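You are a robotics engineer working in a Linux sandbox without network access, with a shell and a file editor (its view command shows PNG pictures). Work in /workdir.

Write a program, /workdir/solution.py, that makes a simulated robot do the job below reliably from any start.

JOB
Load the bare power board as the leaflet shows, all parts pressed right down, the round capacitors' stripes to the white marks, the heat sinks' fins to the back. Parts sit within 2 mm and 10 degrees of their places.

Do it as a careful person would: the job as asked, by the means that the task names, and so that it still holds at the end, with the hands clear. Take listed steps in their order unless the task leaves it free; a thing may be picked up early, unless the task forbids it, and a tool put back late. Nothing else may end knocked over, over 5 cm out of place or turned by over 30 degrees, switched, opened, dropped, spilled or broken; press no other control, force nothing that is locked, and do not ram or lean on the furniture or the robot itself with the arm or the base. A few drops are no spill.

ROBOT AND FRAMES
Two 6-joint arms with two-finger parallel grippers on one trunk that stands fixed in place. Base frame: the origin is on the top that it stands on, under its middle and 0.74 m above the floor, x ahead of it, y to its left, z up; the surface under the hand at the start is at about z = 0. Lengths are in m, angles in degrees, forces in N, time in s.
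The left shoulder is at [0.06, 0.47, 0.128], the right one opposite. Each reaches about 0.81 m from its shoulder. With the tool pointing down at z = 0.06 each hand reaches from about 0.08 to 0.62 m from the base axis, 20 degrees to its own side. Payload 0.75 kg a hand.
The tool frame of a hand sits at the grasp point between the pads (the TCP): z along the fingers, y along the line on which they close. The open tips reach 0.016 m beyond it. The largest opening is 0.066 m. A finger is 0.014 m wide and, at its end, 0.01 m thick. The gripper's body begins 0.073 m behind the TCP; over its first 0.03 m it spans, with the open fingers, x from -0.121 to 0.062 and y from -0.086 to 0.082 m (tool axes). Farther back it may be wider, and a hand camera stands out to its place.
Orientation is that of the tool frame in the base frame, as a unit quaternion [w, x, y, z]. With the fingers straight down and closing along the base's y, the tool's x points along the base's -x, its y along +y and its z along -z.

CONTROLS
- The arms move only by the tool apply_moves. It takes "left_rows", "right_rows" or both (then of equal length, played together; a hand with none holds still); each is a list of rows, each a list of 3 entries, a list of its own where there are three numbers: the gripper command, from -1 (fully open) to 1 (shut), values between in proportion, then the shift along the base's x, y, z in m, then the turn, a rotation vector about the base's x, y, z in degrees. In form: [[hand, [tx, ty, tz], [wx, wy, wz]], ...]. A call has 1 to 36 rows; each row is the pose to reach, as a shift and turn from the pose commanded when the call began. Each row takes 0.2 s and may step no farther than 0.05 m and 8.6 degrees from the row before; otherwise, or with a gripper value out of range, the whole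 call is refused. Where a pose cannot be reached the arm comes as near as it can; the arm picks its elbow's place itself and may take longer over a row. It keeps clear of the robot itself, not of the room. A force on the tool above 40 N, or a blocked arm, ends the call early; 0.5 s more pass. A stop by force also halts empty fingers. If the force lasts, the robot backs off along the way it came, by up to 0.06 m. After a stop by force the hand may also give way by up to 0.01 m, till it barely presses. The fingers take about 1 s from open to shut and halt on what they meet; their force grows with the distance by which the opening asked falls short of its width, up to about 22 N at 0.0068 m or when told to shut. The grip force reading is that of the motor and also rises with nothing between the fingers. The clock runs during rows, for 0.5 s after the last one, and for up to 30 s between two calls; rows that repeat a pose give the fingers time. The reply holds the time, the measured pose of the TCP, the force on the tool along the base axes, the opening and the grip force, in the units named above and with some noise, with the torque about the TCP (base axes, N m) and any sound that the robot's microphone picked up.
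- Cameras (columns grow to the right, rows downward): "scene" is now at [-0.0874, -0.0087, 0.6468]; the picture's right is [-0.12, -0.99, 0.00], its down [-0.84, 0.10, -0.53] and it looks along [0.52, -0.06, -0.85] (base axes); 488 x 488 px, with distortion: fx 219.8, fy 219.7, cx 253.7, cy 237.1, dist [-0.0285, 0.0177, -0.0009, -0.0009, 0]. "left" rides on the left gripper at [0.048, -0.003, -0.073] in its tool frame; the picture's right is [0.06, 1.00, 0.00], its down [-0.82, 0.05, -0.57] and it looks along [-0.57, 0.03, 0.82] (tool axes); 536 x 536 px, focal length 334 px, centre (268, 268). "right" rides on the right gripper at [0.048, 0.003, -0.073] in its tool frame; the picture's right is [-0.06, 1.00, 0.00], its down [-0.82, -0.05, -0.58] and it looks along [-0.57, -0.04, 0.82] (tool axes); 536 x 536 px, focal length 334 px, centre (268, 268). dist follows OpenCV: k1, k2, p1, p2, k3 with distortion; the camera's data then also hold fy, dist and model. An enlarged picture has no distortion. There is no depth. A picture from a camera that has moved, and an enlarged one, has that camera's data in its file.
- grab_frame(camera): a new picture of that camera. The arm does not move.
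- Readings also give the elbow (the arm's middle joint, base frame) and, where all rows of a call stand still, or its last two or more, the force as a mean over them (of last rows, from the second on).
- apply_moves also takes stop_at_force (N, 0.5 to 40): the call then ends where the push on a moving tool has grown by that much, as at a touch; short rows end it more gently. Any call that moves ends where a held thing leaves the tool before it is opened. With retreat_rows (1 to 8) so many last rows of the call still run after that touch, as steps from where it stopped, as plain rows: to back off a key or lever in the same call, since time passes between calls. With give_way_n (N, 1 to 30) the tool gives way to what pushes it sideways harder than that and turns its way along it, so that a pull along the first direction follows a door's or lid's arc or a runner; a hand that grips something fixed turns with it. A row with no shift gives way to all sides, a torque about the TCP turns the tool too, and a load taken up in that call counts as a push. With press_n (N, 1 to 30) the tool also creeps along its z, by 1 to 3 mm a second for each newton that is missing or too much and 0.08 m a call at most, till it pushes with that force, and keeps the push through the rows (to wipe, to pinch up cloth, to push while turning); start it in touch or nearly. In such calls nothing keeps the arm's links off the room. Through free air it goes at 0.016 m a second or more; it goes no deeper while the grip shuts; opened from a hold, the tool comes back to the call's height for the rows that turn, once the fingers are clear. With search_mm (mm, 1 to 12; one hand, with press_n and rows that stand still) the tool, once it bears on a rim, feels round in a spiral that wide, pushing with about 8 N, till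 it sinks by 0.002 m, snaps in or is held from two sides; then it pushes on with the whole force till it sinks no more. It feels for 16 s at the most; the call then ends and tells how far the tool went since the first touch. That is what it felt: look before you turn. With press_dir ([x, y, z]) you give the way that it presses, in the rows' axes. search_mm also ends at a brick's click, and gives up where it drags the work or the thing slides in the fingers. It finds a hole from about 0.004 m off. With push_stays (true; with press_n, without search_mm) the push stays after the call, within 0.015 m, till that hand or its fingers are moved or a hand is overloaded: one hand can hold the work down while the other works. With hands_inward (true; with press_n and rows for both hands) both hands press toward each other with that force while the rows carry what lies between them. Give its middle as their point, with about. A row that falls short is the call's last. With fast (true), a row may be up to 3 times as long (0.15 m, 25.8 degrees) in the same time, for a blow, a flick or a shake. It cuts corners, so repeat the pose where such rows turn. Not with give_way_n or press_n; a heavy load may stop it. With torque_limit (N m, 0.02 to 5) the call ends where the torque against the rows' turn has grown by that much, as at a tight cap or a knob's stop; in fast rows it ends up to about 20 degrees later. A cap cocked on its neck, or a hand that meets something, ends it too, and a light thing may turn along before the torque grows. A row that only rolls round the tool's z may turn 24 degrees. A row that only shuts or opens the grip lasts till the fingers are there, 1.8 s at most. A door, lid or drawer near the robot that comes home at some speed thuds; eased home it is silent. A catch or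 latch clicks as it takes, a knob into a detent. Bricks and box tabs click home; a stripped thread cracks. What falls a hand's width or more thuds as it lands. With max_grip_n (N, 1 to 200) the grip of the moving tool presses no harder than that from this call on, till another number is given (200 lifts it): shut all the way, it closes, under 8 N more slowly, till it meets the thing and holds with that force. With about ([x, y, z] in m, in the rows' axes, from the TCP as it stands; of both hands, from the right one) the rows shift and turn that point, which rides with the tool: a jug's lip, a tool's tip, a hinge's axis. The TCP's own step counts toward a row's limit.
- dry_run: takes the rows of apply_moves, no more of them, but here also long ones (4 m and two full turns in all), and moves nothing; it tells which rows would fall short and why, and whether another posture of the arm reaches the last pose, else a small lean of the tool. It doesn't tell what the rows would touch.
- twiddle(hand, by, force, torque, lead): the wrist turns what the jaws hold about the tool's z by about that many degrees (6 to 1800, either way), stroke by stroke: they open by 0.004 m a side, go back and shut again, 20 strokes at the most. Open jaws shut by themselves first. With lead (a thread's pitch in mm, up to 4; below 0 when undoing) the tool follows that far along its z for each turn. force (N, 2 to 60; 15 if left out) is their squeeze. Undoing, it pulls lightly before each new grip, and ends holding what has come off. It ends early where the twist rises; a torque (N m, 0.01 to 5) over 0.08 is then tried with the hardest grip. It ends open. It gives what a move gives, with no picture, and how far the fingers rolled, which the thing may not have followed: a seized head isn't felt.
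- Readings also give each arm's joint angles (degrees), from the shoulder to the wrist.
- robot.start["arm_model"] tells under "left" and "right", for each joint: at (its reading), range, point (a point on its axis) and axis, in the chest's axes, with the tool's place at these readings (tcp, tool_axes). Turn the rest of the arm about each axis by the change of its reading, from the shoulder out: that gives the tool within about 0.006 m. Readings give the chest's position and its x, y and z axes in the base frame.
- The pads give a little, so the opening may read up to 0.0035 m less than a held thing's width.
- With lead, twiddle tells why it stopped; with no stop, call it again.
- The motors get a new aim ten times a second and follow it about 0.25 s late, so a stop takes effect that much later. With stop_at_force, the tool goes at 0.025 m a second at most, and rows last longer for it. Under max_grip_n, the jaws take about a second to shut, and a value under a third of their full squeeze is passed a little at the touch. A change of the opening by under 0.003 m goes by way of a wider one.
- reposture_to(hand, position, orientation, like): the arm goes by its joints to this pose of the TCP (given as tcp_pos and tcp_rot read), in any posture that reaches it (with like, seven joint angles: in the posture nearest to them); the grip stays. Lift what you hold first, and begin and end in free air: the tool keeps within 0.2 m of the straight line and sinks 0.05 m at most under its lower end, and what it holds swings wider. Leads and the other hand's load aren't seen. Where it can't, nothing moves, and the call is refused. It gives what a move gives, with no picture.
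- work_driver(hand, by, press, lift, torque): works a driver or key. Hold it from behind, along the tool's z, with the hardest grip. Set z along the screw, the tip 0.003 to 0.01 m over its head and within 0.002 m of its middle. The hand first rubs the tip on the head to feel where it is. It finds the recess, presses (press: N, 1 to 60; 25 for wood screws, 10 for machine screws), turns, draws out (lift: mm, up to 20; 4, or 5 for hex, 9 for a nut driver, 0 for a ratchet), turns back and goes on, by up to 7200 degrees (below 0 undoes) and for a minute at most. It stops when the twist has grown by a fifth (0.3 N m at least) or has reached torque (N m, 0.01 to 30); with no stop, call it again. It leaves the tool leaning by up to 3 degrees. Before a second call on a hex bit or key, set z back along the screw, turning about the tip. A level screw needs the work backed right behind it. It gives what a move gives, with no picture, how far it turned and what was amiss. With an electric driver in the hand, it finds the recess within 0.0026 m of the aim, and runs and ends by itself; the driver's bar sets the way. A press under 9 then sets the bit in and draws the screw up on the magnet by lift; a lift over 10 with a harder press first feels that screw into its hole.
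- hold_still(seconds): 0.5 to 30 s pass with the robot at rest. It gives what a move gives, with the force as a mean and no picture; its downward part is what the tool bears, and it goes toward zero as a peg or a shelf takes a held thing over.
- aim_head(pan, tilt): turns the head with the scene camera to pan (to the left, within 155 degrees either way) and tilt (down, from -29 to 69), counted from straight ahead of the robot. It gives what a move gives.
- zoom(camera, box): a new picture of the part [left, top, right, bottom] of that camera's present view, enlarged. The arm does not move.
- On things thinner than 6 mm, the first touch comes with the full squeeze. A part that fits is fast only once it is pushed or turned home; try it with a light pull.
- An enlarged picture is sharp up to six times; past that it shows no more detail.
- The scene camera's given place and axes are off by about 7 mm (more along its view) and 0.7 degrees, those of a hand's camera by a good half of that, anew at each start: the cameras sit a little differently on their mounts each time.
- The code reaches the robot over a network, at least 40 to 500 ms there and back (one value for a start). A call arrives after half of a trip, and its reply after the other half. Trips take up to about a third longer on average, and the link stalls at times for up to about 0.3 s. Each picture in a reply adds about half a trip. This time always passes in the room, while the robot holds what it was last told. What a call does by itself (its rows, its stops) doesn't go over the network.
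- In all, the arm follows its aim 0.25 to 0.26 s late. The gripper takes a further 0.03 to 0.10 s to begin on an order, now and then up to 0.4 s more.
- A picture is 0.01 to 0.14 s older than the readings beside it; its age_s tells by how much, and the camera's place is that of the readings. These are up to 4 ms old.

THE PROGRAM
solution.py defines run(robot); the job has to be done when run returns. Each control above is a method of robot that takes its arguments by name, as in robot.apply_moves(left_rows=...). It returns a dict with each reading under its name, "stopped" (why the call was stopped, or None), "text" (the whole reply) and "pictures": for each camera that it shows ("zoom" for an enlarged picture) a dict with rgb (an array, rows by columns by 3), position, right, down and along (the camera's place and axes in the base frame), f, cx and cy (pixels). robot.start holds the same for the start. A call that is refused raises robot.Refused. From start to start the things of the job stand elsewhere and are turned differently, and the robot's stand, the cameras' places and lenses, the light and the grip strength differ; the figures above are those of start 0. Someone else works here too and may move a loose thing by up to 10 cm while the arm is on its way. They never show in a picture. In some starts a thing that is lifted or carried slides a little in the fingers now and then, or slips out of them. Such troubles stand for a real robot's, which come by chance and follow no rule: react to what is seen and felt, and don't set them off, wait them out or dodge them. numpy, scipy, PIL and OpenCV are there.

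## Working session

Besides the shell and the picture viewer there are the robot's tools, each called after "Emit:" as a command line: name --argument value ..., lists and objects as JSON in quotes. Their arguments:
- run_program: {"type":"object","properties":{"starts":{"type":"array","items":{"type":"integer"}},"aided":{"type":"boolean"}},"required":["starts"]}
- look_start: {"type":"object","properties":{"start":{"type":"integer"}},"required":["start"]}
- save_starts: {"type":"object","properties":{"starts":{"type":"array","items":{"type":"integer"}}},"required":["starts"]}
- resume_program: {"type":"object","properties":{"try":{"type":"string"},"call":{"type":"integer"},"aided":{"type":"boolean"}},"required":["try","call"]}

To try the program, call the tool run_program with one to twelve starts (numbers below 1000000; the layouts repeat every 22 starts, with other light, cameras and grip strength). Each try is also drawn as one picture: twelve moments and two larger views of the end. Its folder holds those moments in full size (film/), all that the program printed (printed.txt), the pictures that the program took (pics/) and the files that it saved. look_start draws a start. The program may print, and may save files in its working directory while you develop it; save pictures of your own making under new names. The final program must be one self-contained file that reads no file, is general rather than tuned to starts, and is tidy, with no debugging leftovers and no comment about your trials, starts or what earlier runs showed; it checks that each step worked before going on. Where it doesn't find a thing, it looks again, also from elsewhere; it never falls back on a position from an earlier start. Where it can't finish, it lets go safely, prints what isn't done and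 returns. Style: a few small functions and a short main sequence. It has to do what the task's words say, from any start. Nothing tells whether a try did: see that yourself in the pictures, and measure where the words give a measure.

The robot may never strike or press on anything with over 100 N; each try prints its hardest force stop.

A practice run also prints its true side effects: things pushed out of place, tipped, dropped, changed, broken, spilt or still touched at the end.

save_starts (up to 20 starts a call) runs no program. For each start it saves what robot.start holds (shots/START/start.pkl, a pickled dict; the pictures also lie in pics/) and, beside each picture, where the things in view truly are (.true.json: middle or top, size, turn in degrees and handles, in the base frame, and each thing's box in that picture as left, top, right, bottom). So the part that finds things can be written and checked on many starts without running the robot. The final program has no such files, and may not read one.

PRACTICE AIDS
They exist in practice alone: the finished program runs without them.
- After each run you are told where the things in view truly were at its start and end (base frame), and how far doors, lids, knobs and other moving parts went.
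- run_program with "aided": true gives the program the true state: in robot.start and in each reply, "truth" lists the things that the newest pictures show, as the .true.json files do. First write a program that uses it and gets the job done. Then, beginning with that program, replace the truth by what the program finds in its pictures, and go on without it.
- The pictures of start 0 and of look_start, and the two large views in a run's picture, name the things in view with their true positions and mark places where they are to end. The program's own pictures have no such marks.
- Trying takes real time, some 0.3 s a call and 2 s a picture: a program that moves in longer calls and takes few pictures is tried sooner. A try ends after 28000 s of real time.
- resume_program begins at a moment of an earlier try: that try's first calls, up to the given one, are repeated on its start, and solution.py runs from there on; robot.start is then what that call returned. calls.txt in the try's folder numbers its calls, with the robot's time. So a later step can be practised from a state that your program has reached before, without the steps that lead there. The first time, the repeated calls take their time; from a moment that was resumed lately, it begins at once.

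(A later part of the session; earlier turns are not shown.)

Emit:
resume_program --try "033_start176" --call 101

```text
start 176: the program crashed; ended at 448 s after 26 calls; force stops 0; side effects: none; picture: runs/037_start176/film.png
truly, at the start (base frame, m): bare power board middle [0.35, -0.085, 0.026], turned -90.0 degrees; main transformer middle [0.278, 0.377, 0.02], turned 163.0 degrees; standby transformer middle [0.53, -0.374, 0.012], turned -120.0 degrees; output capacitor middle [0.35, -0.3, 0.025], turned -90.0 degrees; output capacitor middle [0.319, -0.56, 0.008], turned -6.0 degrees; output capacitor middle [0.35, 0.215, 0.025], turned -90.0 degrees; line choke middle [0.499, 0.4, 0.009], turned 140.0 degrees; ring choke middle [0.13, -0.312, 0.012], turned -128.0 degrees; mains capacitor middle [0.499, -0.306, 0.013], turned 78.0 degrees; mains capacitor middle [0.216, -0.301, 0.017], turned -74.0 degrees; relay middle [0.168, -0.342, 0.011], turned 64.0 degrees; bridge rectifier middle [0.322, 0.347, 0.01], turned 91.0 degrees; mains header middle [0.243, 0.353, 0.012], turned 75.0 degrees; output header middle [0.429, -0.548, 0.005], turned -160.0 degrees; heat sink middle [0.523, 0.245, 0.017], turned 97.0 degrees; heat sink middle [0.182, -0.422, 0.012], turned -72.0 degrees
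truly, at the end (base frame, m): bare power board middle [0.35, -0.085, 0.026], turned -90.0 degrees; main transformer middle [0.278, 0.377, 0.02], turned 163.0 degrees; standby transformer middle [0.53, -0.374, 0.012], turned -120.0 degrees; output capacitor middle [0.35, -0.3, 0.025], turned -90.0 degrees; output capacitor middle [0.319, -0.56, 0.008], turned -6.0 degrees; output capacitor middle [0.35, 0.215, 0.025], turned -90.0 degrees; line choke middle [0.499, 0.4, 0.009], turned 140.0 degrees; ring choke middle [0.13, -0.312, 0.012], turned -128.0 degrees; mains capacitor middle [0.499, -0.306, 0.013], turned 78.0 degrees; mains capacitor middle [0.216, -0.301, 0.017], turned -74.0 degrees; relay middle [0.168, -0.342, 0.011], turned 64.0 degrees; output header middle [0.429, -0.548, 0.005], turned -160.0 degrees; heat sink middle [0.523, 0.245, 0.017], turned 97.0 degrees; heat sink middle [0.182, -0.422, 0.012], turned -72.0 degrees; reservoir capacitor middle [0.207, 0.077, 0.02], turned 23.0 degrees; reservoir capacitor middle [0.167, 0.264, 0.012], turned 160.0 degrees
end of experiment
```

```bash
cd /workdir; cp dev/clean_035.py solution.py; tail -3 /tmp/sim.txt | cut -c1-200; d=$(ls -d runs/037* | tail -1); grep 'RESULT\|fuse cover\|Error\|Trace' $d/log.txt | cut -c1-170 | head -40
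```

```text
the fuse cannot be passed on; trying again
all parts are seated
sim time 1140 calls 622 cpu 42
106 398 spot fuse cover 65 0.60 at (541.1 250.8 14.3) moved (0.0 0.0 -0.0) (0.0 0.0 -0.0)
108 403 first fuse cover 55 0.77 at (538.0 245.7 7.4) moved (-0.1 -1.1 -0.7) (123.6 36.4 -124.6)
110 412 examine fuse cover 123 0.74 at (537.6 245.7 6.5) moved (-0.4 -0.0 -0.9) (-1.9 0.3 0.3)
RESULT 0 [-1. -0. -0.] (array([537.59, 245.72,   6.5 ]), np.float64(123.28224558504262), array([-0.02, -0.  ,  1.  ])) wall 58
113 416 spot fuse cover 2 0.69 at (537.5 245.0 12.2) moved (0.0 0.0 0.0) (-0.0 0.0 -0.0)
RESULT 1 [ 0.73 -0.68  0.  ] None wall 81
120 429 spot fuse cover 57 0.69 at (537.4 245.4 8.4) moved (0.0 -0.0 -0.0) (-0.0 0.0 -0.0)
122 433 first fuse cover 78 0.80 at (538.0 245.7 7.0) moved (0.5 -0.3 0.3) (1.6 -2.3 179.7)
124 442 examine fuse cover 99 0.65 at (537.6 245.8 6.6) moved (-0.4 0.1 -0.4) (-1.2 2.2 -179.7)
RESULT 2 [-0.07  1.    0.  ] (array([537.6 , 245.83,   6.56]), np.float64(99.29361137951634), array([0.  , 0.01, 1.  ])) wall 134
127 447 spot fuse cover 62 0.79 at (537.7 246.4 8.4) moved (-0.0 0.0 -0.0) (-0.0 0.0 0.0)
```

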